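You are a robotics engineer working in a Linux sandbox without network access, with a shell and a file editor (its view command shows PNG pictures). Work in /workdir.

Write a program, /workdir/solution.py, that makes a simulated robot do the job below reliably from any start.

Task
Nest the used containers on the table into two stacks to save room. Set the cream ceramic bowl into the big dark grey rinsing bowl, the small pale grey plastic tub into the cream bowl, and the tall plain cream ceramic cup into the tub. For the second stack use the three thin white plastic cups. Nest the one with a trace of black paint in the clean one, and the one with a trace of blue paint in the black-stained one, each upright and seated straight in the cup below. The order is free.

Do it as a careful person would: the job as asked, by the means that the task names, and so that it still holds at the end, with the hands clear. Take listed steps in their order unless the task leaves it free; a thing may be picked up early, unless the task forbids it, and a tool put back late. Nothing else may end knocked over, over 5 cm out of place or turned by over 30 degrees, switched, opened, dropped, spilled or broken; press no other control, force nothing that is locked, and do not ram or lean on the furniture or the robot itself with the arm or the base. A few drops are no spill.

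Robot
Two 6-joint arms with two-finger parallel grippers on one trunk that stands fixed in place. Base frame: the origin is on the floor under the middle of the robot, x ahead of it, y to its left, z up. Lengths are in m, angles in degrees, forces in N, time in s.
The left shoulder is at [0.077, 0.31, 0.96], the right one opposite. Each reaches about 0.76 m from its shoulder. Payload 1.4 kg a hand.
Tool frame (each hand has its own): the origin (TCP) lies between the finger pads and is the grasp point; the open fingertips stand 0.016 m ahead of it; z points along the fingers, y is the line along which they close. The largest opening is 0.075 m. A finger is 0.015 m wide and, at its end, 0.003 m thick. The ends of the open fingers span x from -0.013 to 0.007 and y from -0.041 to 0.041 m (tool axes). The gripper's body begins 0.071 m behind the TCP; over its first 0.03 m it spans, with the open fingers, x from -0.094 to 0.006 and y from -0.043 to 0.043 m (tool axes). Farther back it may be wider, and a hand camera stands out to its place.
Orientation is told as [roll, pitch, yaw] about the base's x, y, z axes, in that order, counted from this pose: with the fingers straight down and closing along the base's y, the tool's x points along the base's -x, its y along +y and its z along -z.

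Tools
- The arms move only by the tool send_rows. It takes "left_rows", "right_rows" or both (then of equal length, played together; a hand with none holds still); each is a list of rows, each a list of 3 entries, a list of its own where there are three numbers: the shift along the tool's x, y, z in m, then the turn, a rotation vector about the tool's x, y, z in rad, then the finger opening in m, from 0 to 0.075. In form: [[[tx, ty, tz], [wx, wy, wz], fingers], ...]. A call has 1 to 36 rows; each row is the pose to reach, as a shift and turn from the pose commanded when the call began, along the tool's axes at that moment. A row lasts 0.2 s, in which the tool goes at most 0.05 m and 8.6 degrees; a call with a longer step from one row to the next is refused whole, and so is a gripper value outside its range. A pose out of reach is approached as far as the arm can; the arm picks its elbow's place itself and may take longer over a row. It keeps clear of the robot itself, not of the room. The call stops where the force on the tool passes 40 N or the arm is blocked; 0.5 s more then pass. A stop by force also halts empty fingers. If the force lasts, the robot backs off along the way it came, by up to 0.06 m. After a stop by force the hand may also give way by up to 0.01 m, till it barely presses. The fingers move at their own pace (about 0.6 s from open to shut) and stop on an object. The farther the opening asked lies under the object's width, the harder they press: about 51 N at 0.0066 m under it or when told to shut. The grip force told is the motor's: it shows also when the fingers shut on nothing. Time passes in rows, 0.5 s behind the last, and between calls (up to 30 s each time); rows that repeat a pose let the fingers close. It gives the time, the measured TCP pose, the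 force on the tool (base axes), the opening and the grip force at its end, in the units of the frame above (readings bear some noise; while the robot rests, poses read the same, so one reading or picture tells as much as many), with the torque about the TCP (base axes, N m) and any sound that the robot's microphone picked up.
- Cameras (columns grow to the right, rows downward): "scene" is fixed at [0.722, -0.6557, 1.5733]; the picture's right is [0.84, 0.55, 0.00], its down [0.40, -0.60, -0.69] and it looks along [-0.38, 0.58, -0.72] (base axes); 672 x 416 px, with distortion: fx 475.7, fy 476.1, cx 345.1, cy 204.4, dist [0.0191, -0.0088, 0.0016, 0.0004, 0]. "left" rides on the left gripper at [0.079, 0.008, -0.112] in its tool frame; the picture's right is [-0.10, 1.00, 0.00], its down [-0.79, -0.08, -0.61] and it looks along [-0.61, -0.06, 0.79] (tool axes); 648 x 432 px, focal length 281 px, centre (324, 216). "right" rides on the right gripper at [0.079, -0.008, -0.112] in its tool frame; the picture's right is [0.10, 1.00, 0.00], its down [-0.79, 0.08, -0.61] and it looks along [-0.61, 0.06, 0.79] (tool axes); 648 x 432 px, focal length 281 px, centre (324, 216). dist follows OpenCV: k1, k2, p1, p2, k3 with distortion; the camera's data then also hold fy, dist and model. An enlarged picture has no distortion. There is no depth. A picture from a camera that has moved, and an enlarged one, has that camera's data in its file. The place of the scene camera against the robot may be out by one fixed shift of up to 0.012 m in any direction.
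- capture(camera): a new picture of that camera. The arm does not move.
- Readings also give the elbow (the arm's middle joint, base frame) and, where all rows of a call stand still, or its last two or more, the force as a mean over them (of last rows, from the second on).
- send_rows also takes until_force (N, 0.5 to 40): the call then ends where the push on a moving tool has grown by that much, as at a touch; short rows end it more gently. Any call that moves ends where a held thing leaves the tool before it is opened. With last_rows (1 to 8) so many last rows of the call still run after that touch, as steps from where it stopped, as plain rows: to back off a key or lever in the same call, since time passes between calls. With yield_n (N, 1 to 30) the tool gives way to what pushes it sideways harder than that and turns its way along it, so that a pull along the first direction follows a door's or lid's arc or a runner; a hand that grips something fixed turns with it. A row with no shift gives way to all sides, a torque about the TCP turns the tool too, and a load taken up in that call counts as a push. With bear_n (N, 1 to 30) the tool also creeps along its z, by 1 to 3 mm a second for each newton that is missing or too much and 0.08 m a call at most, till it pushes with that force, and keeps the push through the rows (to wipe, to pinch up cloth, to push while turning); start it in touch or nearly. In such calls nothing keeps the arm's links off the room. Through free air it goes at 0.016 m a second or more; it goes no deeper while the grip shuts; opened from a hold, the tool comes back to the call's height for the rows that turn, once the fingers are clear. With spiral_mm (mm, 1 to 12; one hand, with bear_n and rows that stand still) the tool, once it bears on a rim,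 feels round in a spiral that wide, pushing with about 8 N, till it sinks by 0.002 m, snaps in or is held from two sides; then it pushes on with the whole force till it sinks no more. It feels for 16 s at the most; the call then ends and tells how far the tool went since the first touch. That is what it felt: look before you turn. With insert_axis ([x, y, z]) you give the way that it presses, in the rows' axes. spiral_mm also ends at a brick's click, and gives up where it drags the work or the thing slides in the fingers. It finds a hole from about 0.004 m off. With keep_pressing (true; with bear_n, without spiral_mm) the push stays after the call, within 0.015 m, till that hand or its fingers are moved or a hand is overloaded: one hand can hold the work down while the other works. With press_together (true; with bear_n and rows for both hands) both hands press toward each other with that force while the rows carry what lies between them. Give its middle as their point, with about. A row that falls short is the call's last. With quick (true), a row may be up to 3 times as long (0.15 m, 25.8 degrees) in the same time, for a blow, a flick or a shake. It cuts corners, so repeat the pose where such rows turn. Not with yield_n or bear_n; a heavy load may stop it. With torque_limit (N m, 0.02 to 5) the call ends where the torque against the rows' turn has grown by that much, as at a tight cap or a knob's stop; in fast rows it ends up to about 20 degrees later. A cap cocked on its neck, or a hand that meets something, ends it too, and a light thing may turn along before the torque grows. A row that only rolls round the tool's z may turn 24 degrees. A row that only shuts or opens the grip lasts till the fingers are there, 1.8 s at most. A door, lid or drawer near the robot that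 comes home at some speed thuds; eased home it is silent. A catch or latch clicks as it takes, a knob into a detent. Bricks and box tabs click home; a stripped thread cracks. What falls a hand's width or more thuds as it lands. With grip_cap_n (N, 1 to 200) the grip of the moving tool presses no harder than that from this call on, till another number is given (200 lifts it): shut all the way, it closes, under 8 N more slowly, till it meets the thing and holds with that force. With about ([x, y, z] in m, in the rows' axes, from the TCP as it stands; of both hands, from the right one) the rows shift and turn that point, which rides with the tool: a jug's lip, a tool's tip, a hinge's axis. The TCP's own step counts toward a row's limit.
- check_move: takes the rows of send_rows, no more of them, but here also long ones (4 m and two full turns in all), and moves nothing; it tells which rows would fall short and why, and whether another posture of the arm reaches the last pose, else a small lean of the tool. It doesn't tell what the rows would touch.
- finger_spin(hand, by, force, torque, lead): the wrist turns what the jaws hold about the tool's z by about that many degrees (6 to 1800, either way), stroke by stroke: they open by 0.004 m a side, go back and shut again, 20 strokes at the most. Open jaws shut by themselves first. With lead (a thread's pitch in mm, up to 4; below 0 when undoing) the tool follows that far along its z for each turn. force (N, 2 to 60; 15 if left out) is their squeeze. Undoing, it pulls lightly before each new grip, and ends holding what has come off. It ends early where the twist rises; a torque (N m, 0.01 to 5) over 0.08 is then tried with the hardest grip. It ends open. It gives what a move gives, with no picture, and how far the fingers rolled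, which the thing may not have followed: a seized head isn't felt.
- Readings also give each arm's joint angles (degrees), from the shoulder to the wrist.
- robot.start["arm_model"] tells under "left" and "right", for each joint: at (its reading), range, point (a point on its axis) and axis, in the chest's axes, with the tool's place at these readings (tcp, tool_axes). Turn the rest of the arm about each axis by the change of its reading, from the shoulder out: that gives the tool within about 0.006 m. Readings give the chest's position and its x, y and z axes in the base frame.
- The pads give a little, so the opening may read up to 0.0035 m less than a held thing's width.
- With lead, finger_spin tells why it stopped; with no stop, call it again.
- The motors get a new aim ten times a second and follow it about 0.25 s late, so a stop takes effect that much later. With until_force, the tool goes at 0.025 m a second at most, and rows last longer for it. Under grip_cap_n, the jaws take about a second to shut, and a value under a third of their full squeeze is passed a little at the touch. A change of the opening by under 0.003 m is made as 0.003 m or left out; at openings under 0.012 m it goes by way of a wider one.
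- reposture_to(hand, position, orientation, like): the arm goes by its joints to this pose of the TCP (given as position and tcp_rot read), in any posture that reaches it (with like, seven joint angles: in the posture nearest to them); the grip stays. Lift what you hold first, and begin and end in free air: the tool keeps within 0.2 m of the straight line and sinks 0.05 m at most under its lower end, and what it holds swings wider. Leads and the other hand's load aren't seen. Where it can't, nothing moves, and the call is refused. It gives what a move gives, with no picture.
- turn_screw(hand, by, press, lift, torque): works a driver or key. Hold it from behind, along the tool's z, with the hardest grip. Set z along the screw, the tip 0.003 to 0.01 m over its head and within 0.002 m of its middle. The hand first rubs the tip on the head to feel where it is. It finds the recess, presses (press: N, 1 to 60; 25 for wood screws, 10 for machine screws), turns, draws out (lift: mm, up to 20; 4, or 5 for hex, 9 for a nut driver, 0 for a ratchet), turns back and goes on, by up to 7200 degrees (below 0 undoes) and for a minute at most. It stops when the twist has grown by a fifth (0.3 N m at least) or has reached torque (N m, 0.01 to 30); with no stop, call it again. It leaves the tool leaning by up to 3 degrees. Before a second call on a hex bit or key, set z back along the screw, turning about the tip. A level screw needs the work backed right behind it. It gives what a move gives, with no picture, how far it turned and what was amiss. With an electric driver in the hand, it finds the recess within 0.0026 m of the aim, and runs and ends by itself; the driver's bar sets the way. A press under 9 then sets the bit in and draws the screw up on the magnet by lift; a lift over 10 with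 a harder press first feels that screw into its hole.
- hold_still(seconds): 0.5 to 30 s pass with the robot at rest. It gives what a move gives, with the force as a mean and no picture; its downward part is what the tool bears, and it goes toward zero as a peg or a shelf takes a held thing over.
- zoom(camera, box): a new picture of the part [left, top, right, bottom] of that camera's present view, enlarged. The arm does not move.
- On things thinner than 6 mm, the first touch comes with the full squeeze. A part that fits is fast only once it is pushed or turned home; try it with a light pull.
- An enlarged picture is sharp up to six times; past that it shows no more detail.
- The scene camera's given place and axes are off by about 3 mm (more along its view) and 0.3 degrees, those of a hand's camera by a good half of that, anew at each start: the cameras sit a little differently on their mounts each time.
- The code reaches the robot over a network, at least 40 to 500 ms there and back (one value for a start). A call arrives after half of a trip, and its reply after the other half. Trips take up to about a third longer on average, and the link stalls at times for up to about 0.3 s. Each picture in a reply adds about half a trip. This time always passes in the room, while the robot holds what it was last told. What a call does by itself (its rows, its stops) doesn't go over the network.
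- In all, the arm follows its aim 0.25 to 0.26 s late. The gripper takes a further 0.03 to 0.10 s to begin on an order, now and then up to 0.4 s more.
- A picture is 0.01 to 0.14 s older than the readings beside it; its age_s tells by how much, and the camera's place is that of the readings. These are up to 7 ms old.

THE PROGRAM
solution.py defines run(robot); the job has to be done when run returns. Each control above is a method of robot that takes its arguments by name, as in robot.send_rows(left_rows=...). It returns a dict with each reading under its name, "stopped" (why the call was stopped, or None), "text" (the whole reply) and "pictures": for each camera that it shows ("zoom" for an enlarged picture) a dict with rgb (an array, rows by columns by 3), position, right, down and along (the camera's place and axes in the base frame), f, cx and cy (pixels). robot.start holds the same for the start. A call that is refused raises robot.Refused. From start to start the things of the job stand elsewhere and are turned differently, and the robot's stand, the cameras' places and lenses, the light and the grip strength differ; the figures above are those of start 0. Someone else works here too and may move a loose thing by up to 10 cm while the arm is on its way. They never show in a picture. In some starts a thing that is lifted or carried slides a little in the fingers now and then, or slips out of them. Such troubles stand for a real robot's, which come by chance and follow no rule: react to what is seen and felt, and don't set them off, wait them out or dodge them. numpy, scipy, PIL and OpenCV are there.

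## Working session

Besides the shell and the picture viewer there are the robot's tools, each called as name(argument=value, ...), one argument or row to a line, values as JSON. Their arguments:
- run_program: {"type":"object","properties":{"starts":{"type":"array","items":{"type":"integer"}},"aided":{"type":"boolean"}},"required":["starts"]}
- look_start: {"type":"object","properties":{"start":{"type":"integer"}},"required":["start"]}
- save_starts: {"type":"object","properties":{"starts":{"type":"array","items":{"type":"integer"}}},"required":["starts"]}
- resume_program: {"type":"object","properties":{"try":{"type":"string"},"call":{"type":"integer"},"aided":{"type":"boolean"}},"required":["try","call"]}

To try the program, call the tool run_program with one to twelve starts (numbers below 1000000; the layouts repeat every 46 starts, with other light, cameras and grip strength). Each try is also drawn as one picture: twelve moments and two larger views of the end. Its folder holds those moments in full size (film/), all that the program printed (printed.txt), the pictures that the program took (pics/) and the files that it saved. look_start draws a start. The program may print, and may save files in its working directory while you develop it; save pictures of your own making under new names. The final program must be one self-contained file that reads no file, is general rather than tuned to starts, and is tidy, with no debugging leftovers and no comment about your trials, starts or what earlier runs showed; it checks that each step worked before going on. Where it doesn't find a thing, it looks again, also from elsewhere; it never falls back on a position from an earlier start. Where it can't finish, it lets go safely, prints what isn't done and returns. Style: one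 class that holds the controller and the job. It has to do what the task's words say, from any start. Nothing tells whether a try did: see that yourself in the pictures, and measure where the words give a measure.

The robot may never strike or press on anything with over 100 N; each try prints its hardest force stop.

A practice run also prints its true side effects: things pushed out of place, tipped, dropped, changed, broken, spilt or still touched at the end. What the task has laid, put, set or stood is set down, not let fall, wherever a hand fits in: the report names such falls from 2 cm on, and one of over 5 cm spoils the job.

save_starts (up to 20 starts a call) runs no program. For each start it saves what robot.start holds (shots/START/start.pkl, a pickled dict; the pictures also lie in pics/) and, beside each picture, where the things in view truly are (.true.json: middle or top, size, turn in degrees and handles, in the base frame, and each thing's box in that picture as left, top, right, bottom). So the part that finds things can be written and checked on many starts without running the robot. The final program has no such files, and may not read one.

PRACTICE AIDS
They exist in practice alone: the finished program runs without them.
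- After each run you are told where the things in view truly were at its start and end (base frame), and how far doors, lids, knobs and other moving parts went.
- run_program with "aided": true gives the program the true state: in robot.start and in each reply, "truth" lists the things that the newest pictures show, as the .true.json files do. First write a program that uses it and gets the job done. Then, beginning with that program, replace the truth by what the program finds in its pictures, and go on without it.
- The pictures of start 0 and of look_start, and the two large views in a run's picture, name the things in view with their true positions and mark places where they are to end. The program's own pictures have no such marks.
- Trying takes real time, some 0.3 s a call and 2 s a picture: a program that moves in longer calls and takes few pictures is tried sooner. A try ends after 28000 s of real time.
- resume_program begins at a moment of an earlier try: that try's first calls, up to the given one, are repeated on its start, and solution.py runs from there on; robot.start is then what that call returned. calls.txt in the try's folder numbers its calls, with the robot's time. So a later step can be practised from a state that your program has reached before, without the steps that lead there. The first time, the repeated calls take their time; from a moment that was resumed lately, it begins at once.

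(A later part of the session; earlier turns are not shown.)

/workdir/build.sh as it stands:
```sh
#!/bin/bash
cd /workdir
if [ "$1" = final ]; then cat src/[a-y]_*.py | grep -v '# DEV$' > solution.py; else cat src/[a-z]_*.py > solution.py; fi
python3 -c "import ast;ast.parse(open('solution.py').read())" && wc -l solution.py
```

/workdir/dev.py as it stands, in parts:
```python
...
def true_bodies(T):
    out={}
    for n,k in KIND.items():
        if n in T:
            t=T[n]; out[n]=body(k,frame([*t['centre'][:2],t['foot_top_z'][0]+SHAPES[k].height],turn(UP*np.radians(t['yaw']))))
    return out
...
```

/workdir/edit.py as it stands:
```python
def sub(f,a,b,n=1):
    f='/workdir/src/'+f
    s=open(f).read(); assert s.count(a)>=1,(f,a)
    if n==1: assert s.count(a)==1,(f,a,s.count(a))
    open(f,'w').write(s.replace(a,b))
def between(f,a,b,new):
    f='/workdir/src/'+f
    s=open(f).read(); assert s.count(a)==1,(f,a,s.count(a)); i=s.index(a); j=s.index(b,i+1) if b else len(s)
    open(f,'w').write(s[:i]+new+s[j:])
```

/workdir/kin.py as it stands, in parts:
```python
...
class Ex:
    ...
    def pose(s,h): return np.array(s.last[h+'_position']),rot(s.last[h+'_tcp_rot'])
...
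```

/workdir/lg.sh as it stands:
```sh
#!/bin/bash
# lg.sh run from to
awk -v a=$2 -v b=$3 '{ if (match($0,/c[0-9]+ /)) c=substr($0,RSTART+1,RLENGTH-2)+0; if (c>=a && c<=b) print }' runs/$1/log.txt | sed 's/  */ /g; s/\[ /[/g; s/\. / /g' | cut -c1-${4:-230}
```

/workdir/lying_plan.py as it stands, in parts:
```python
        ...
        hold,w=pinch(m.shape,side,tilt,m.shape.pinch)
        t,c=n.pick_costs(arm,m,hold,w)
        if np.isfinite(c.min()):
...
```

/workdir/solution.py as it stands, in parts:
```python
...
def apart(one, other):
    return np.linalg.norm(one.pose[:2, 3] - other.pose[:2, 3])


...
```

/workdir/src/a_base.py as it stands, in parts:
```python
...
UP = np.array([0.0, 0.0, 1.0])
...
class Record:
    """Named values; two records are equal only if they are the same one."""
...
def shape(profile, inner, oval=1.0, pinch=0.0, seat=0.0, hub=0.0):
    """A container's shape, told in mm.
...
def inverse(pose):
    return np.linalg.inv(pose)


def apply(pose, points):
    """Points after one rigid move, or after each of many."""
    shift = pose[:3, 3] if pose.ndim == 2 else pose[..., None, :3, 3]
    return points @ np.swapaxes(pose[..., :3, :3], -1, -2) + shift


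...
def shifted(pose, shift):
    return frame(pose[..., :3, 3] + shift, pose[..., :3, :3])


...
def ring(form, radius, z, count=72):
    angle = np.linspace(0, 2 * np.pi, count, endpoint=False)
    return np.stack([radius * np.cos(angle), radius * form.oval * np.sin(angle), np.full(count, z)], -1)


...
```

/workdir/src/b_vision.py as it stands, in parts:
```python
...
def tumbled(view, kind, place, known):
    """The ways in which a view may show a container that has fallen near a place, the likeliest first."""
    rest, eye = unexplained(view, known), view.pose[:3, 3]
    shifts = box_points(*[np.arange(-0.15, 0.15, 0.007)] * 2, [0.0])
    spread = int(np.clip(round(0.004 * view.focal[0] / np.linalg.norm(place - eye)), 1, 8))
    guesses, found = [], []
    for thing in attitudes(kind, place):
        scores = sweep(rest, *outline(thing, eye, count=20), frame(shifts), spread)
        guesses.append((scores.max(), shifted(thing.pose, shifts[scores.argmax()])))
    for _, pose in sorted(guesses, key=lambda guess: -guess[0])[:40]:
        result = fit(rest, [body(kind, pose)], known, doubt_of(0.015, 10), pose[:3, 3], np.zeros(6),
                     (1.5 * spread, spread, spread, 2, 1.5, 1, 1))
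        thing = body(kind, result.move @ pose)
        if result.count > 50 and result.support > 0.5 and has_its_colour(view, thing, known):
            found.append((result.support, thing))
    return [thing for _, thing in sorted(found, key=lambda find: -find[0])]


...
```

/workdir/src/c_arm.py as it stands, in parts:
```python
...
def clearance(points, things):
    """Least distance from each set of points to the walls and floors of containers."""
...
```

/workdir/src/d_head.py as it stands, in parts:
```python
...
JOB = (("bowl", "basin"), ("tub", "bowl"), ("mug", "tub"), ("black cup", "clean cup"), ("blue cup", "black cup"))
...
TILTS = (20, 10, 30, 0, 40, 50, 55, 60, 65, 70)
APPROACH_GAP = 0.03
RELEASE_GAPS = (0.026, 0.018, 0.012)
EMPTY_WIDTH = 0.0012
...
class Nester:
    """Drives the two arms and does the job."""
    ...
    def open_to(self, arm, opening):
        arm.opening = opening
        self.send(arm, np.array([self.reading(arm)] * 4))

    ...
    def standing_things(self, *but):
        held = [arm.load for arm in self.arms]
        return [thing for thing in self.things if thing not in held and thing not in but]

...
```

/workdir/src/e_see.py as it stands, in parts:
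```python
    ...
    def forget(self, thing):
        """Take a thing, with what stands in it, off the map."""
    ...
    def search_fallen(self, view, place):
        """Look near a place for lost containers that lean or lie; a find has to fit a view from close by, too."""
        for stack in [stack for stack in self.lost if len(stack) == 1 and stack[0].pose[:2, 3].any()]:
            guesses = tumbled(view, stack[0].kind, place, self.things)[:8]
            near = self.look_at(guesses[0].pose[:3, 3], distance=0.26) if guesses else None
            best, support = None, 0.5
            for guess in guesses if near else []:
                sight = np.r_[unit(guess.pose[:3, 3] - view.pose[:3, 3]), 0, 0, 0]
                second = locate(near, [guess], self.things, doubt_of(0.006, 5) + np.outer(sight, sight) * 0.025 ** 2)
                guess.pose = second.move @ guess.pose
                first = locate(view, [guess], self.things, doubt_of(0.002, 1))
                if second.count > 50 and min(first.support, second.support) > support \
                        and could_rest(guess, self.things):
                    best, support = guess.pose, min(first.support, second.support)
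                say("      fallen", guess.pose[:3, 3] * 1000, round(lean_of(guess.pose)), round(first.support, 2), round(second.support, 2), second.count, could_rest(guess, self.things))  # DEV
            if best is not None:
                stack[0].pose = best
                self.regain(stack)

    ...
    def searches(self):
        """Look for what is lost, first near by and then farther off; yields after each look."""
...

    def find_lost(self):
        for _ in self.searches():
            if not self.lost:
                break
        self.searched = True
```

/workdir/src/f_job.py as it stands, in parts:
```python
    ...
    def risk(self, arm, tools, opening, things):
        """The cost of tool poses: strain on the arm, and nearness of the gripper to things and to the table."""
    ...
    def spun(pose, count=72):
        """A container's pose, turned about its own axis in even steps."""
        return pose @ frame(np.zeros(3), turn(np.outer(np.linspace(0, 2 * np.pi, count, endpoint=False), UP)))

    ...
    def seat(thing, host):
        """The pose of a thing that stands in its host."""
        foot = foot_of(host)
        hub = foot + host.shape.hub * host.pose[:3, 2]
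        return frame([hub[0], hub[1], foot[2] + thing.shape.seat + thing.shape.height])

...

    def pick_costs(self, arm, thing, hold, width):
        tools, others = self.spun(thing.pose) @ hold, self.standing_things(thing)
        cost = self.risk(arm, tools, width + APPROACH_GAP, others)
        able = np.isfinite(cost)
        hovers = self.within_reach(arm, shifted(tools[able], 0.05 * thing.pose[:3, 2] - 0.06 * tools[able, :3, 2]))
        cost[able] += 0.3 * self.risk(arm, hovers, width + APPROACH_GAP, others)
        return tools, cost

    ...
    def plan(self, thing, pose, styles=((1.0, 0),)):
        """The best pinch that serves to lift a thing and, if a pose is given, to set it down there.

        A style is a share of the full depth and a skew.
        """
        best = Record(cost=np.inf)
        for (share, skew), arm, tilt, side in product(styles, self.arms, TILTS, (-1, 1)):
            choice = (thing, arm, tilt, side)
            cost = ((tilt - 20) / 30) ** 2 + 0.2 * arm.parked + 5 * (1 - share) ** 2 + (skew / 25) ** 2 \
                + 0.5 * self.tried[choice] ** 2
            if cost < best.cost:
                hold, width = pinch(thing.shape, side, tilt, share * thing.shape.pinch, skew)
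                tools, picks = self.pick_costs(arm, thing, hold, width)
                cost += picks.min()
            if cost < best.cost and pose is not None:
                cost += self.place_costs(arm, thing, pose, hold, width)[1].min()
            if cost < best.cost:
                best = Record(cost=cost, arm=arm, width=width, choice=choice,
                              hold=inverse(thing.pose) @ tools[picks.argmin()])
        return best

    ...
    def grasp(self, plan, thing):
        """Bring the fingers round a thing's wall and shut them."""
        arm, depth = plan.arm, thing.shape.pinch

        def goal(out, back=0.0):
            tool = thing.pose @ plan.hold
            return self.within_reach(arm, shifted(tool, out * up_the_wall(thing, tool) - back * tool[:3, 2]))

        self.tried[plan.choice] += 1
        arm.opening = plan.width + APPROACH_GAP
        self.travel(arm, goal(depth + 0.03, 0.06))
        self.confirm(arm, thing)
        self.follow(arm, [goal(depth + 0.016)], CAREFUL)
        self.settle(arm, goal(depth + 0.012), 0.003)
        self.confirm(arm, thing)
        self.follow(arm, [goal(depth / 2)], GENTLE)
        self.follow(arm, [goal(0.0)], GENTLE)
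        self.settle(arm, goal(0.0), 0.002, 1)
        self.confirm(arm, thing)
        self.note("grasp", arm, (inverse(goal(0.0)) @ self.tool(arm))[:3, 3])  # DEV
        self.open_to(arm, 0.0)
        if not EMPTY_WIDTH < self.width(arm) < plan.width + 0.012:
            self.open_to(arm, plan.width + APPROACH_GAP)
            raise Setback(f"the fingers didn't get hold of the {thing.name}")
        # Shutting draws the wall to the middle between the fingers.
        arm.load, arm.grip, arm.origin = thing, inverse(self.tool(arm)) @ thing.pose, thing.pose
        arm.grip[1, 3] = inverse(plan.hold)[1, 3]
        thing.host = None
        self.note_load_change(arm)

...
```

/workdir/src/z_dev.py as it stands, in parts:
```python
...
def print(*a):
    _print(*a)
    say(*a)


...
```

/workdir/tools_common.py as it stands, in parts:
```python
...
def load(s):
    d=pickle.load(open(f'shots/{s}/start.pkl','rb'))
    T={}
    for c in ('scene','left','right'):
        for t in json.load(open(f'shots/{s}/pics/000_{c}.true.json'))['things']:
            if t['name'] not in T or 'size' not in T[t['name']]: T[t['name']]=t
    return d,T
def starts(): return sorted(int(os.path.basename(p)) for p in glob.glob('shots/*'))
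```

View /workdir/pics/m.png

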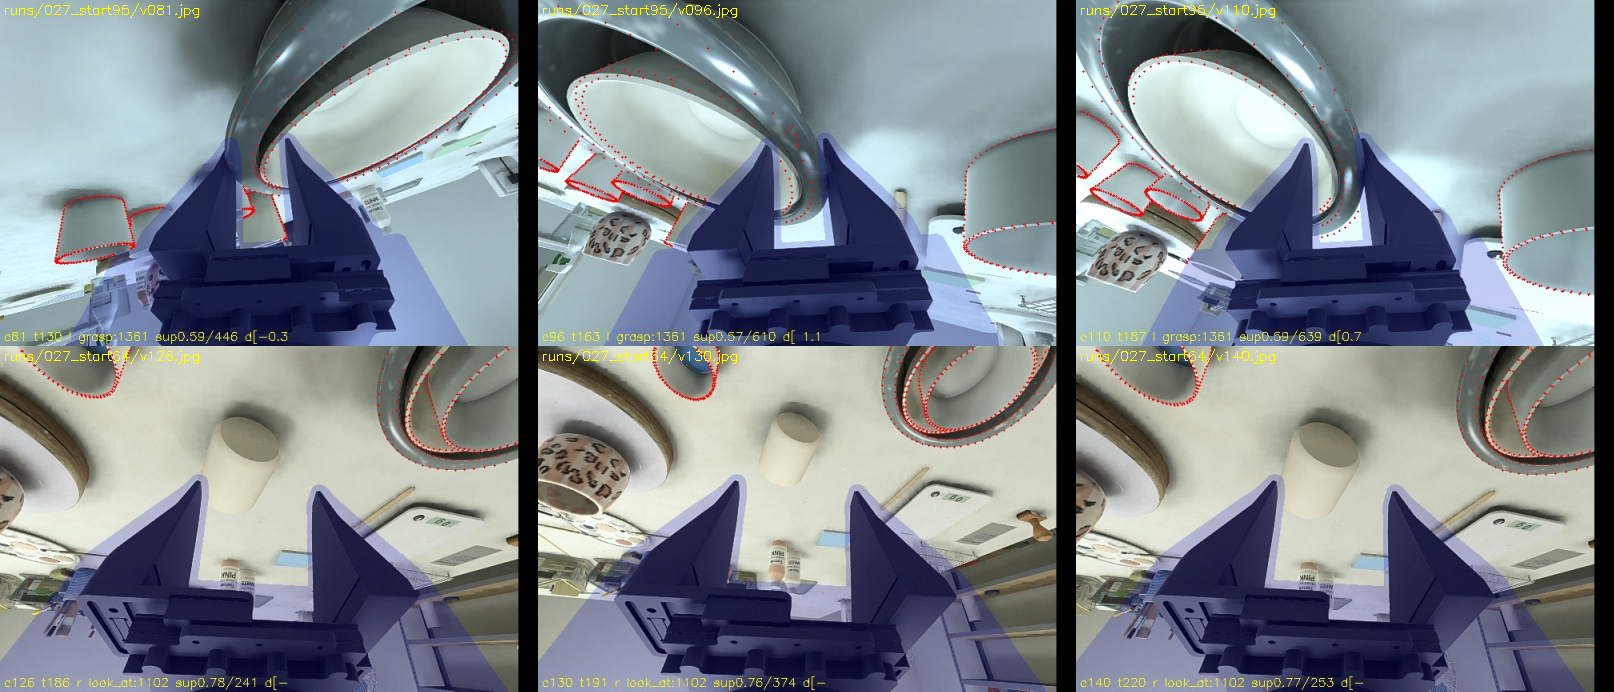

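```bash
cd /workdir && grep -n "APPROACH_GAP" src/*.py && python3 - <<'EOF'
from edit import *
sub('d_head.py','APPROACH_GAP = 0.03\n','APPROACH_GAPS = (0.03, 0.014)\n')
sub('f_job.py','''    def pick_costs(self, arm, thing, hold, width):
        tools, others = self.spun(thing.pose) @ hold, self.standing_things(thing)
        cost = self.risk(arm, tools, width + APPROACH_GAP, others)
''','''    def approach_gap(self, thing):
        """How much wider than the wall the fingers open: only a little where they could catch a second wall."""
        rim = apply(thing.pose, ring(thing.shape, thing.shape.radius, 0.0))
        return APPROACH_GAPS[int(clearance(rim[None], self.standing_things(thing))[0] < 0.02)]

    def pick_costs(self, arm, thing, hold, opening):
        tools, others = self.spun(thing.pose) @ hold, self.standing_things(thing)
        cost = self.risk(arm, tools, opening, others)
''')
sub('f_job.py','self.risk(arm, hovers, width + APPROACH_GAP, others)','self.risk(arm, hovers, opening, others)')
sub('f_job.py','''        best = Record(cost=np.inf)
''','''        best, gap = Record(cost=np.inf), self.approach_gap(thing)
''')
sub('f_job.py','self.pick_costs(arm, thing, hold, width)','self.pick_costs(arm, thing, hold, width + gap)')
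sub('f_job.py','arm=arm, width=width, choice=choice,','arm=arm, width=width, opening=width + gap, choice=choice,')
sub('f_job.py','arm.opening = plan.width + APPROACH_GAP','arm.opening = plan.opening')
sub('f_job.py','self.open_to(arm, plan.width + APPROACH_GAP)','self.open_to(arm, plan.opening)')
sub('e_see.py','best, support = None, 0.5\n','best, support = None, 0.45\n')
sub('b_vision.py','result.count > 50 and result.support > 0.5 and has_its_colour','result.count > 50 and result.support > 0.45 and has_its_colour')
between('e_see.py','    def find_lost(self):',None,'''    def find_lost(self):
        """Search; a stack that isn't found whole may have lost its top, which is then looked for by itself."""
        for _ in self.searches():
            if not self.lost:
                break
        tops = [stack.pop() for stack in self.lost if len(stack) > 1]
        for top in tops:
            self.forget(top)
        self.searched = not tops
''')
EOF
sed -i 's/n.pick_costs(arm,m,hold,w)/n.pick_costs(arm,m,hold,w+0.03)/' lying_plan.py
cat > inhost_plan.py <<'EOF'
exec(open('/workdir/dev.py').read())
class Fake:
    def __init__(s,d): s.start=d
ROLE={'blank bowl':'bowl','grey rinsing bowl':'basin','shard tub':'tub','blank cup':'mug','black paint cup':'black cup','mixing cup':'clean cup','blue paint cup':'blue cup'}
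for s in starts()[:20]:
    d,T=load(s); n=Nester(Fake(d)); B={ROLE[k]:v for k,v in true_bodies(T).items()}; n.things=list(B.values()); n.lost=[]
    out=[]
    for g,h in JOB:
        g0=n.approach_gap(B[g])
        B[g].pose=n.seat(B[g],B[h])
        if g=='bowl': B[g].pose=shifted(B[g].pose,-0.004*UP)
        p=n.plan(B[g],n.seat(B[g],B[h])); B[g].host=B[h]
        if np.isfinite(p.cost):
            t=B[g].pose@p.hold; a=apply(inverse(B[h].pose),t[:3,3])
        out.append('%s:%d/%d %s'%(g[:4],g0*1000,1000*n.approach_gap(B[g]),'NONE' if np.isinf(p.cost) else '%s%d %.1f a%d'%(p.arm.hand[0],p.choice[2],p.cost,np.degrees(np.arctan2(abs(a[1]),abs(a[0]))))))
    print(s,' | '.join(out))
EOF
python3 inhost_plan.py
```

```text
src/d_head.py:11:APPROACH_GAP = 0.03
src/f_job.py:40:        cost = self.risk(arm, tools, width + APPROACH_GAP, others)
src/f_job.py:43:        cost[able] += 0.3 * self.risk(arm, hovers, width + APPROACH_GAP, others)
src/f_job.py:83:        arm.opening = plan.width + APPROACH_GAP
src/f_job.py:96:            self.open_to(arm, plan.width + APPROACH_GAP)
0 bowl:30/14 l10 3.0 a1 | tub:30/30 r70 11.2 a67 | mug:30/30 l20 0.1 a37 | blac:30/30 r20 0.0 a87 | blue:30/30 r20 0.0 a85
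1 bowl:14/14 l10 2.9 a4 | tub:30/30 r70 11.3 a22 | mug:30/30 l20 0.1 a42 | blac:30/30 r20 0.0 a70 | blue:30/30 r20 0.0 a50
2 bowl:30/14 r10 3.0 a3 | tub:30/30 l70 11.1 a62 | mug:30/30 r20 0.1 a72 | blac:30/30 r20 0.0 a77 | blue:30/30 r20 0.0 a70
3 bowl:30/14 r10 3.0 a2 | tub:30/30 l70 11.1 a67 | mug:30/30 r20 0.2 a82 | blac:30/30 r20 0.0 a34 | blue:30/30 r20 0.1 a40
4 bowl:30/14 l10 3.0 a5 | tub:30/30 r70 11.0 a62 | mug:30/30 l20 0.1 a32 | blac:30/30 r20 0.0 a43 | blue:30/30 r20 0.0 a85
5 bowl:30/14 l20 3.1 a10 | tub:30/30 r70 11.5 a47 | mug:30/30 r30 0.2 a43 | blac:30/30 r20 0.0 a63 | blue:30/30 r20 0.0 a80
6 bowl:30/14 l10 3.1 a1 | tub:30/30 r70 11.2 a62 | mug:30/30 l30 0.2 a81 | blac:30/30 r20 0.0 a37 | blue:30/30 r20 0.0 a45
7 bowl:30/14 l10 2.9 a4 | tub:30/30 r70 11.3 a37 | mug:30/30 r20 0.1 a42 | blac:30/30 r20 0.0 a57 | blue:30/30 r20 0.0 a75
8 bowl:30/14 l10 3.1 a2 | tub:30/30 l70 11.1 a52 | mug:30/30 l30 0.2 a81 | blac:30/30 r20 0.0 a28 | blue:30/30 r20 0.0 a35
9 bowl:30/14 l10 3.0 a0 | tub:30/30 l70 11.4 a82 | mug:30/30 l30 0.2 a48 | blac:30/30 r30 0.1 a23 | blue:30/30 r30 0.1 a89
10 bowl:30/14 l10 3.0 a2 | tub:30/30 r70 11.0 a72 | mug:30/30 l30 0.2 a66 | blac:30/30 r20 0.0 a37 | blue:30/30 r20 0.0 a50
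11 bowl:30/14 r10 2.9 a4 | tub:30/30 l70 11.3 a52 | mug:30/30 r20 0.1 a87 | blac:30/30 r20 0.0 a51 | blue:30/30 r20 0.0 a85
12 bowl:30/14 l10 3.0 a1 | tub:30/30 r70 11.0 a52 | mug:30/30 l20 0.1 a37 | blac:30/30 r20 0.0 a44 | blue:30/30 r20 0.0 a80
13 bowl:30/14 l10 3.0 a3 | tub:30/30 r70 11.1 a67 | mug:30/30 l20 0.1 a72 | blac:30/30 r20 0.0 a28 | blue:30/30 r20 0.0 a84
14 bowl:30/14 l10 3.0 a4 | tub:30/30 r70 11.3 a67 | mug:30/30 l20 0.2 a37 | blac:30/30 r30 0.4 a89 | blue:30/30 r40 0.5 a56
15 bowl:30/14 r10 3.1 a1 | tub:30/30 l70 11.1 a72 | mug:30/30 l20 0.1 a67 | blac:30/30 r20 0.0 a60 | blue:30/30 r20 0.0 a85
16 bowl:30/14 r10 3.1 a2 | tub:30/30 l70 11.1 a77 | mug:30/30 l20 0.1 a77 | blac:30/30 r20 0.0 a67 | blue:30/30 r20 0.0 a85
17 bowl:30/14 r10 3.3 a1 | tub:30/30 r70 10.9 a72 | mug:30/30 r30 0.2 a53 | blac:30/30 r20 0.0 a24 | blue:30/30 r20 0.0 a65
18 bowl:30/14 r10 3.1 a1 | tub:30/30 r70 11.2 a32 | mug:30/30 r20 0.1 a67 | blac:30/30 r20 0.0 a87 | blue:30/30 r20 0.0 a85
19 bowl:30/14 l20 3.3 a3 | tub:30/30 r70 10.9 a67 | mug:30/30 r20 0.1 a77 | blac:30/30 r20 0.0 a2 | blue:30/30 r20 0.0 a65
```

```bash
cd /workdir && python3 - <<'EOF'
from edit import *
between('f_job.py','    def approach_gap(self, thing):','    def pick_costs','''    def approach_gap(self, thing):
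        """How much wider than the wall the fingers open: only a little where a host's wall is next to it."""
        hosts = [other for other in self.standing_things(thing) if apart(thing, other) < other.shape.radius]
        rim = apply(thing.pose, ring(thing.shape, thing.shape.radius, 0.0))
        return NARROW_GAP if clearance(rim[None], hosts)[0] < 0.029 else WIDE_GAP

''')
sub('d_head.py','APPROACH_GAPS = (0.03, 0.014)\n','WIDE_GAP, NARROW_GAP = 0.03, 0.014\n')
EOF
python3 inhost_plan.py | head -4
sed -i 's/^CHANCE = .*/CHANCE = dict(bowl=0.8, tub=0.9, mug=0.5, cup=0.7)/' exp_inject.py; ./build.sh && cat exp_inject.py >> solution.py
```

```text
0 bowl:30/14 l10 3.0 a1 | tub:30/14 r20 0.5 a28 | mug:30/30 l20 0.1 a37 | blac:30/30 r20 0.0 a87 | blue:30/30 r20 0.0 a85
1 bowl:30/14 l10 2.9 a4 | tub:30/14 l20 0.5 a38 | mug:30/30 l20 0.1 a42 | blac:30/30 r20 0.0 a70 | blue:30/30 r20 0.0 a50
2 bowl:30/14 r10 3.0 a3 | tub:30/14 r20 0.5 a76 | mug:30/30 r20 0.1 a72 | blac:30/30 r20 0.0 a77 | blue:30/30 r20 0.0 a70
3 bowl:30/14 r10 3.0 a2 | tub:30/14 r20 0.5 a38 | mug:30/30 r20 0.2 a82 | blac:30/30 r20 0.0 a34 | blue:30/30 r20 0.1 a40
1836 solution.py
```

run_program(
  starts=[95,97,98,99],
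  aided=true,
)

```text
start 95: the program ran to its end; ended at 431 s after 324 calls; force stops 0; side effects: none; picture: runs/028_start95/film.png
truly, at the start (base frame, m): blank bowl middle [0.436, 0.278, 0.778], turned 178.0 degrees; grey rinsing bowl middle [0.487, -0.016, 0.782], turned -7.0 degrees; shard tub middle [0.58, 0.2, 0.78], turned -90.0 degrees; blank cup middle [0.706, -0.213, 0.795], turned -81.0 degrees; black paint cup middle [0.483, -0.295, 0.778], turned -83.0 degrees; mixing cup middle [0.567, -0.183, 0.778], turned 159.0 degrees; blue paint cup middle [0.575, -0.319, 0.778], turned -93.0 degrees
truly, at the end (base frame, m): blank bowl middle [0.492, -0.012, 0.785], turned 123.0 degrees; grey rinsing bowl middle [0.491, -0.012, 0.782], turned -6.0 degrees; shard tub middle [0.493, -0.01, 0.802], turned -119.0 degrees; blank cup middle [0.492, -0.012, 0.821], turned -58.0 degrees; black paint cup middle [0.56, -0.186, 0.81], turned -68.0 degrees; mixing cup middle [0.56, -0.186, 0.778], turned 155.0 degrees; blue paint cup middle [0.56, -0.186, 0.842], turned -60.0 degrees; blank tile middle [0.45, -0.65, 0.754], turned -90.0 degrees
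truly, parts that move: lilac turntable turns from 0 (shut) to 360 (open) degrees: -0 at the start, -0 to -0 on the way, -0 at the end; kitchen scale tare button slides from 0 (shut) to 2 (open) mm: -0 at the start, -0 to -0 on the way, -0 at the end
  regain c31 ['cup'] [ 575. -316.  776.] lean 0 truth [0, 0, 0] 0
INJECT bowl at 246 from host c 56
Setback: the bowl slipped out of the fingers.
  at c57 t83
  regain c68 ['bowl'] [441. 217. 778.] lean 0 truth [0.443, 0.214, 0.778] 0
END [('black', 0.0), ('mug', 4.2), ('tub', 1.1), ('blue', 0.0), ('bowl', 1.3)] truth [('bowl', 1), ('tub', 4), ('mug', 4), ('blue', 1)]
END t430 calls 324 cpu 45

start 97: the program ran to its end; ended at 589 s after 354 calls; force stops 0; side effects: shard tub was dropped, not set down; blank bowl was dropped, not set down; blank bowl was let fall 9 cm into its place; shard tub was let fall 8 cm into its place; picture: runs/028_start97/film.png
truly, at the start (base frame, m): blank bowl middle [0.422, 0.262, 0.778], turned 104.0 degrees; grey rinsing bowl middle [0.51, 0.0, 0.782], turned -90.0 degrees; shard tub middle [0.58, 0.2, 0.78], turned -90.0 degrees; blank cup middle [0.677, -0.015, 0.795], turned 180.0 degrees; black paint cup middle [0.433, -0.216, 0.778], turned -33.0 degrees; mixing cup middle [0.552, -0.187, 0.778], turned 149.0 degrees; blue paint cup middle [0.525, -0.334, 0.778], turned -82.0 degrees
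truly, at the end (base frame, m): blank bowl middle [0.504, 0.007, 0.788], turned 76.0 degrees; grey rinsing bowl middle [0.504, 0.005, 0.782], turned -83.0 degrees; shard tub middle [0.608, 0.217, 0.791], turned 24.0 degrees; blank cup middle [0.677, -0.015, 0.795], turned 180.0 degrees; black paint cup middle [0.556, -0.184, 0.809], turned -35.0 degrees; mixing cup middle [0.556, -0.183, 0.778], turned 147.0 degrees; blue paint cup middle [0.556, -0.184, 0.841], turned -91.0 degrees; blank tile middle [0.45, -0.65, 0.754], turned -90.0 degrees
truly, parts that move: kitchen scale tare button slides from 0 (shut) to 2 (open) mm: -0 at the start, -0 to -0 on the way, -0 at the end; lilac turntable turns from 0 (shut) to 360 (open) degrees: -0 at the start, -0 to -0 on the way, -0 at the end
INJECT bowl at 21 from host c 42
Setback: the bowl slipped out of the fingers.
  at c43 t64
  regain c57 ['bowl'] [513.   6. 788.] lean 3 truth [0.512, 0.01, 0.789] 3
INJECT tub at 112 from host c 123
Setback: the tub slipped out of the fingers.
  at c124 t165
INJECT blue cup at 129 from host c 223
Setback: the blue cup slipped out of the fingers.
  at c224 t331
  regain c231 ['blue cup'] [ 584. -309.  776.] lean 0 truth [0.584, -0.303, 0.778] 0
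Not done: the tub isn't in the bowl.
Not done: the mug isn't in the tub.
END [('black', 0.0), ('bowl', 1.0), ('blue', 0.0)] truth [('bowl', 1), ('tub', 166), ('blue', 1)]
END t588 calls 354 cpu 132

start 98: the program ran to its end; ended at 547 s after 382 calls; force stops 0; side effects: blank bowl was dropped, not set down; blank bowl was let fall 7 cm into its place; picture: runs/028_start98/film.png
truly, at the start (base frame, m): blank bowl middle [0.674, 0.287, 0.778], turned -28.0 degrees; grey rinsing bowl middle [0.549, 0.109, 0.782], turned -63.0 degrees; shard tub middle [0.764, 0.156, 0.78], turned -135.0 degrees; blank cup middle [0.641, -0.271, 0.795], turned 37.0 degrees; black paint cup middle [0.315, -0.049, 0.778], turned 81.0 degrees; mixing cup middle [0.475, -0.105, 0.778], turned -8.0 degrees; blue paint cup middle [0.31, -0.193, 0.778], turned 30.0 degrees; blank tile middle [0.071, -0.354, 0.754], turned -135.0 degrees; leopard spotted pot middle [0.396, -0.449, 0.845], turned -135.0 degrees
truly, at the end (base frame, m): blank bowl middle [0.54, 0.101, 0.79], turned 7.0 degrees; grey rinsing bowl middle [0.537, 0.105, 0.782], turned -57.0 degrees; shard tub middle [0.54, 0.1, 0.807], turned -149.0 degrees; blank cup middle [0.54, 0.101, 0.826], turned 69.0 degrees; black paint cup middle [0.476, -0.102, 0.809], turned 63.0 degrees; mixing cup middle [0.476, -0.102, 0.778], turned -7.0 degrees; blue paint cup middle [0.476, -0.102, 0.841], turned 44.0 degrees; lid middle [0.29, -0.788, 0.893], turned -145.0 degrees; foam dabber middle [0.275, -0.622, 0.756], turned -29.0 degrees; water jug middle [0.163, -0.841, 0.822], turned -125.0 degrees; paint bottle middle [0.29, -0.788, 0.824], turned -145.0 degrees; blank tile middle [0.071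, -0.354, 0.754], turned -135.0 degrees; leopard spotted pot middle [0.396, -0.449, 0.845], turned -135.0 degrees; blank plate middle [0.0, -0.792, 0.76], turned -135.0 degrees; lilac turntable middle [0.378, -0.454, 0.782], turned to -0.0 degrees (shut 0.0, open 360.0); banding wheel middle [0.378, -0.454, 0.761], turned -135.0 degrees
truly, parts that move: lilac turntable turns from 0 (shut) to 360 (open) degrees: -0 at the start, -0 to -0 on the way, -0 at the end; kitchen scale tare button slides from 0 (shut) to 2 (open) mm: -0 at the start, -0 to -0 on the way, -0 at the end
INJECT bowl at 59 from host c 47
Setback: the bowl slipped out of the fingers.
  at c48 t85
  regain c71 ['bowl'] [552. 121. 793.] lean 29 truth [0.55, 0.111, 0.793] 28
INJECT tub at 87 from host c 124
Setback: the tub slipped out of the fingers.
  at c125 t200
  regain c135 ['tub'] [686.  92. 782.] lean 0 truth [0.688, 0.084, 0.78] 0
INJECT mug at 302 from host c 189
Setback: the mug slipped out of the fingers.
  at c190 t302
  regain c199 ['mug'] [ 604. -152.  796.] lean 0 truth [0.606, -0.16, 0.795] 0
INJECT black cup at 171 from host c 253
Setback: the black cup slipped out of the fingers.
  at c254 t390
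  regain c268 ['black cup'] [347. -55. 775.] lean 0 truth [0.35, -0.061, 0.778] 0
INJECT blue cup at 171 from host c 332
Setback: the blue cup slipped out of the fingers.
  at c333 t483
  regain c340 ['blue cup'] [ 331. -178.  775.] lean 0 truth [0.335, -0.183, 0.778] 0
END [('bowl', 0.4), ('tub', 3.4), ('mug', 1.4), ('black', 0.0), ('blue', 0.0)] truth [('bowl', 1), ('tub', 1), ('mug', 1)]
END t546 calls 382 cpu 63

start 99: the program ran to its end; ended at 658 s after 465 calls; force stops 0; side effects: blank bowl was dropped, not set down; shard tub was dropped, not set down; blank bowl was let fall 9 cm into its place; shard tub was let fall 6 cm into its place; picture: runs/028_start99/film.png
truly, at the start (base frame, m): blank bowl middle [0.396, 0.242, 0.778], turned -28.0 degrees; grey rinsing bowl middle [0.408, -0.073, 0.782], turned -105.0 degrees; shard tub middle [0.58, 0.1, 0.78], turned -90.0 degrees; blank cup middle [0.79, -0.234, 0.795], turned -85.0 degrees; black paint cup middle [0.362, -0.402, 0.778], turned -5.0 degrees; mixing cup middle [0.542, -0.268, 0.778], turned 18.0 degrees; blue paint cup middle [0.495, -0.44, 0.778], turned 175.0 degrees
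truly, at the end (base frame, m): blank bowl middle [0.406, -0.074, 0.79], turned -69.0 degrees; grey rinsing bowl middle [0.405, -0.078, 0.782], turned -106.0 degrees; shard tub middle [0.407, -0.073, 0.807], turned -139.0 degrees; blank cup middle [0.406, -0.074, 0.826], turned -58.0 degrees; black paint cup middle [0.529, -0.267, 0.809], turned 12.0 degrees; mixing cup middle [0.528, -0.267, 0.778], turned 12.0 degrees; blue paint cup middle [0.53, -0.267, 0.841], turned -73.0 degrees
truly, parts that move: kitchen scale tare button slides from 0 (shut) to 2 (open) mm: -0 at the start, -0 to -0 on the way, -0 at the end; lilac turntable turns from 0 (shut) to 360 (open) degrees: -0 at the start, -0 to -0 on the way, -0 at the end
  regain c32 ['cup'] [ 509. -451.  769.] lean 0 truth [0, 0, 0] 0
INJECT bowl at 18 from host c 59
Setback: the bowl slipped out of the fingers.
  at c60 t95
  regain c74 ['bowl'] [410. -85. 794.] lean 15 truth [0.407, -0.08, 0.791] 15
INJECT tub at 31 from host c 128
Setback: the tub slipped out of the fingers.
  at c129 t203
  regain c143 ['tub'] [412. -80. 806.] lean 10 truth [0.407, -0.075, 0.808] 9
INJECT black cup at 105 from host c 245
Setback: the black cup slipped out of the fingers.
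  at c246 t372
  regain c254 ['black cup'] [ 481. -346.  776.] lean 0 truth [0.477, -0.339, 0.778] 0
INJECT blue cup at 73 from host c 317
Setback: the blue cup slipped out of the fingers.
  at c318 t465
  regain c348 ['blue cup'] [ 482. -398.  778.] lean 84 truth [0.481, -0.391, 0.781] 83
Setback: the blue cup catches on the black cup.
  at c433 t619
END [('mug', 3.5), ('bowl', 2.3), ('tub', 1.0), ('black', 0.0), ('blue', 0.0)] truth [('bowl', 1), ('tub', 3), ('mug', 3), ('black', 2), ('blue', 2)]
END t657 calls 465 cpu 82
```

```bash
cd /workdir && ./lg.sh 028_start97 57 100 210 | grep -v "fallen\| down \| place " | sed 's/ d\[[^]]*\] \[[^]]*\]//'; echo; ./lg.sh 028_start99 395 465 170 | grep -v "fallen\| place " | sed 's/ d\[[^]]*\] \[[^]]*\]//' | head -70
```

```text
c57 t81 r look_at:1102 sup0.68/307 w74.9 g0 F[1 0 1.] basin@[512 8.] z0.750 t0 y-87
 regain c57 ['bowl'] [513 6 788.] lean 3 truth [0.512, 0.01, 0.789] 3
PLAN bowl True ('right', 20, -1, 1.5)
c60 t85 r grasp:1364 sup0.68/612 w17.5 g0 F[-8 -3 -3.] bowl@[512 10.] z0.761 t3 y75
c63 t88 r grasp:1367 sup0.63/510 w17.5 g0 F[2 0 2.] 
c66 t91 r grasp:1371 sup0.61/446 w17.5 g0 F[-2 -0 1.] 
 c66 grasp [0.4 -4.6 -4.9] F [-2 -0 1.]
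c71 t99 r advance:1615 sup0.62/264 w5.9 g60 F[-6 -2 -6.] | grip0.58/115 [2.9 -4.7 -5.1] [1.4 1.5 -2.8] lean6.1 z0.8355 basin@[503 5.] z0.750 t0 y-83 bowl@[507 4.] z0.834 t6 y7
c74 t102 r place:1453 sup0.57/171 w5.9 g60 F[5 3 -1.] | grip0.59/118 [0.4 -0.4 0.1] [0.4 0.7 -0.5] lean0.5 z0.8382 bowl@[510 14.] z0.837 t1 y76
c77 t104 r place:1455 sup0.72/172 w5.9 g60 F[5 3 -3.] | grip0.60/117 [-0.1 -0.3 -0.7] [-0.4 0.1 -1.2] lean0.3 z0.8246 bowl@[505 9.] z0.823 t1 y76
 c78 bias [2 3.1 -0 ] F [5 3 -3.]
c80 t106 r hover:1436 sup0.71/181 w5.9 g60 F[6 2 -2.] | grip0.60/118 [-0.1 0.1 0.3] [-0.1 -0 0.1] lean0.1 z0.8217 bowl@[501 7.] z0.821 t1 y76
 c83 caught [0.5 0.9 47.4] F [-5 -1 -2.]
c87 t114 r hover:1436 sup0.71/177 w5.9 g60 F[5 2 -3.] | grip0.61/117 [0.1 -0 0 ] [-0.2 0.4 -1.4] lean0.4 z0.8202 bowl@[503 6.] z0.819 t0 y76
c96 t123 r place:1466 sup0.65/303 w5.9 g60 F[-0 0 -0.] | grip0.67/96 [-0 0.8 1.1] [0.1 -0.2 0.1] lean0.3 z0.7699 bowl@[505 8.] z0.769 t1 y76
 REL bowl truth [2 3.]
 c97 touch [3.5 6.1] F [3 1 -1.]
 c98 touch [1.9 4.2] F [1 -0 -0.]
 c99 touch [2.6 1.6] F [-1 0 -0.]
 c100 touch [1.6 0 ] F [-3 -1 0.]

c395 t574 r hover:1436 sup0.45/199 w3.4 g54 F[2 -0 1.] | grip0.69/126 [0.1 0 -0.2] [-0.7 -0.1 -0.7] lean0.4 z0.8393 blue@[537 -270.] z0.843 t1
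 c396 down [-1 -1.2 1.4 28 ] F [-3 -0 0.]
 c397 down [-1 -0.3 -0.5 28 ] F [-4 -2 -2.]
 c398 down [1 1 2.3 23 ] F [-2 0 1.]
 c399 down [2.7 0.4 2.4 23 ] F [0 0 0.]
 c400 down [7.5 1.7 5 18 ] F [2 -0 1.]
 c401 down [7.8 1.3 4.5 18 ] F [-1 0 1.]
 c402 down [8.6 0.8 8.4 13 ] F [-1 0 4.]
 c403 down [8.5 0.2 7.1 13 ] F [4 1 5.]
 c403 caught [8.5 0.2 20.1] F [4 1 5.]
 c404 down [-25.6 -3.7 -15.9 31.7] F [-2 -0 1.]
 c405 down [-12.1 -2.1 -11.2 31.7] F [-4 1 -2.]
 c406 down [-1.2 0.4 -6.1 31.7] F [3 0 -1.]
c407 t588 r hover:1436 sup0.44/199 w3.4 g55 F[3 0 -1.] | grip0.69/126 [-0.2 -0.1 0.2] [0.3 -0.3 -0.9] lean0.5 z0.8337 clean@[531 -269.] z0.751
 c408 down [3.4 1.7 0.7 31.7] F [8 3 0.]
 c409 down [2.9 0.9 1.2 31.7] F [3 1 -0.]
 c410 down [-0.6 -0.1 0.4 31.7] F [3 1 -1.]
c411 t593 r hover:1436 sup0.48/189 w3.4 g55 F[3 1 -1.] | grip0.71/126 [0.1 0.1 0.1] [0.4 0 1.5] lean0.6 z0.8405 blue@[536 -268.] z0.844 t1 y-7
 c412 down [-1.4 -0.6 1 31.7] F [3 0 -1.]
 c413 down [-1.1 -1 1.1 31.7] F [4 1 0.]
 c414 down [0.3 0.2 2 31.7] F [3 1 -0.]
c415 t597 r hover:1436 sup0.48/184 w3.4 g55 F[3 1 -0.] | grip0.68/126 [0.1 -0.1 -0.1] [-0.4 -0 0.4] lean0.4 z0.8420 blue@[536 -270.] z0.846 t1
 c416 down [0.3 -0.8 2.5 31.7] F [4 1 0.]
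c417 t599 r hover:1436 sup0.48/184 w3.4 g55 F[4 1 0.] | grip0.67/126 [0 0 -0.1] [-0.2 0.1 0.1] lean0.4 z0.8423 
 c418 down [2.2 1.2 4.9 28 ] F [-2 -0 0.]
 c419 down [1.5 0.4 4.4 28 ] F [0 -0 2.]
 c420 down [-1.3 -1 1.2 23 ] F [1 0 2.]
 c421 down [-1.8 -1.5 -2.3 23 ] F [1 0 -0.]
 c422 down [0.4 -0.1 2.9 18 ] F [-5 -1 0.]
 c423 down [4.4 1.4 5.8 13 ] F [-2 -0 3.]
 c424 down [6.6 0.4 5.2 13 ] F [0 -0 3.]
 c425 down [9.8 0.3 7.9 8 ] F [-1 1 4.]
 c426 down [10.1 -0.2 6.6 8 ] F [-4 0 4.]
 c426 caught [10.1 -0.2 14.6] F [-4 0 4.]
 c427 down [-29.4 -2.9 -25.5 31.7] F [-4 -1 -1.]
 c428 down [-4.2 1.9 -7.7 31.7] F [-0 -1 -3.]
 c429 down [-1 0.7 -2.5 31.7] F [1 -1 -2.]
c430 t616 r hover:1436 sup0.43/184 w3.4 g55 F[1 -1 -2.] | grip0.69/125 [-0.2 0.1 -0.3] [1 -0.2 -0.1] lean0.7 z0.8387 clean@[526 -269.] z0.7
 c431 down [3.8 0.6 1.6 31.7] F [4 1 -0.]
 c432 down [-0.8 0.4 0.5 31.7] F [-1 0 -2.]
c433 t619 r hover:1436 sup0.47/188 w3.4 g55 F[-1 0 -2.] | grip0.68/125 [0 -0.1 0.3] [0.3 -0.1 0.3] lean0.3 z0.8408 black@[527 -269.] z0.7
Setback: the blue cup catches on the black cup.
 at c433 t619
c437 t624 r place:1453 sup0.53/155 w3.4 g55 F[7 1 2.] | grip0.64/125 [-0.5 -0.5 1 ] [-0.2 -0.5 0.5] lean1.2 z0.8681 blue@[531 -269.] z0.87
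 c438 down [2 0.9 8.1 38.7] F [0 -1 1.]
 c439 down [-1.5 -0.9 -3.2 38.7] F [-7 -2 -1.]
c440 t627 r place:1455 sup0.50/182 w3.4 g55 F[-7 -2 -1.] | grip0.66/126 [0.5 0.5 -1.1] [-0.7 0.3 -0.8] lean0.4 z0.8453 blue@[526 -270.] z0.8
 c441 bias [0.7 -0.1 0 ] F [-7 -2 -1.]
 c442 down [0.3 1.1 0.4 31.7] F [2 0 1.]
c443 t630 r hover:1436 sup0.50/184 w3.4 g56 F[2 0 1.] | grip0.68/126 [-0.1 -0.1 0.2] [-0.4 0.1 -1.4] lean0.2 z0.8409 blue@[528 -267.] z0.845
 c444 down [1.4 0.3 3 28 ] F [3 -0 2.]
 c445 down [-0.8 -0.2 0.4 28 ] F [1 -0 1.]
 c446 down [0.8 -0.3 3 23 ] F [1 1 1.]
 c447 down [-0.5 -0.2 -0.5 18 ] F [0 -1 2.]
 c448 down [-0.9 -0.9 -0.7 13 ] F [-2 -0 0.]
 c449 down [-1.2 0 -1.8 13 ] F [-3 0 0.]
 c450 down [1.6 -0 3 8 ] F [-1 0 1.]
 c451 down [0.1 0.2 1.3 8 ] F [2 1 2.]
c452 t640 r place:1466 sup0.47/192 w3.4 g55 F[2 1 2.] | grip0.67/103 [0.5 0.3 -1.1] [-0.2 0.3 0.7] lean0.6 z0.8190 clean@[527 -267.] z0.7
 REL blue cup truth [0 0.]
 c453 touch [1.7 8.5] F [1 0 2.]
 c454 touch [1.1 7.4] F [2 0 1.]
 c455 touch [3.4 4 ] F [3 0 2.]
 c456 touch [1.5 2.5] F [0 -1 2.]
c460 t651 r place:1470 sup0.54/387 w29.4 g0 F[-0 -0 -3.] clean@[528 -267.] z0.751 t0 y12 black@[529 -267.] z0.782 t2 y12 blue@[530 -267.] z
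 c460 seat [-4.7 -0.5 34.5 2.9 63.1] F [-0 -0 0.]
 c464 seat [-2.6 -1.4 6.4 3.5 88.1] F [-0 -0 -1.]
 c465 seat [0.3 -0.8 35.5 1 84.3] F [-0 -0 -1.]
END [('mug', 3.5), ('bowl', 2.3), ('tub', 1.0), ('black', 0.0), ('blue', 0.0)] truth [('bowl', 1), ('tub', 3), ('mug', 3), ('black', 2), ('blue', 2)]
END t657 calls 465 cpu 82
```

```bash
cd /workdir && ./build.sh final; awk 'length>120{print FILENAME": "FNR}' solution.py; grep -n "DEV\|say(\|\.note(" solution.py; python3 - <<'EOF'
import ast,re,builtins
src=open('/workdir/solution.py').read(); t=ast.parse(src)
names=[n.name for n in ast.walk(t) if isinstance(n,(ast.FunctionDef,ast.ClassDef))]+[x.id for n in t.body if isinstance(n,ast.Assign) for tg in n.targets for x in ast.walk(tg) if isinstance(x,ast.Name)]
print('unused',[n for n in names if len(re.findall(r'\b'+n+r'\b',src))<2])
bound={x.id for x in ast.walk(t) if isinstance(x,ast.Name) and isinstance(x.ctx,ast.Store)}|set(names)|{a.arg for a in ast.walk(t) if isinstance(a,ast.arg)}|{(a.asname or a.name) for n in ast.walk(t) if isinstance(n,(ast.Import,ast.ImportFrom)) for a in n.names}|set(dir(builtins))
print('undefined',{x.id for x in ast.walk(t) if isinstance(x,ast.Name)}-bound)
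attrs={x.attr for x in ast.walk(t) if isinstance(x,ast.Attribute) and isinstance(x.value,ast.Name) and x.value.id=='self' and isinstance(x.ctx,ast.Load)}
sets={x.attr for x in ast.walk(t) if isinstance(x,ast.Attribute) and isinstance(x.ctx,ast.Store)}
print('no attr',attrs-sets-set(names))
EOF
```

```text
1680 solution.py
unused []
undefined {'trouble'}
no attr {'__dict__'}
```

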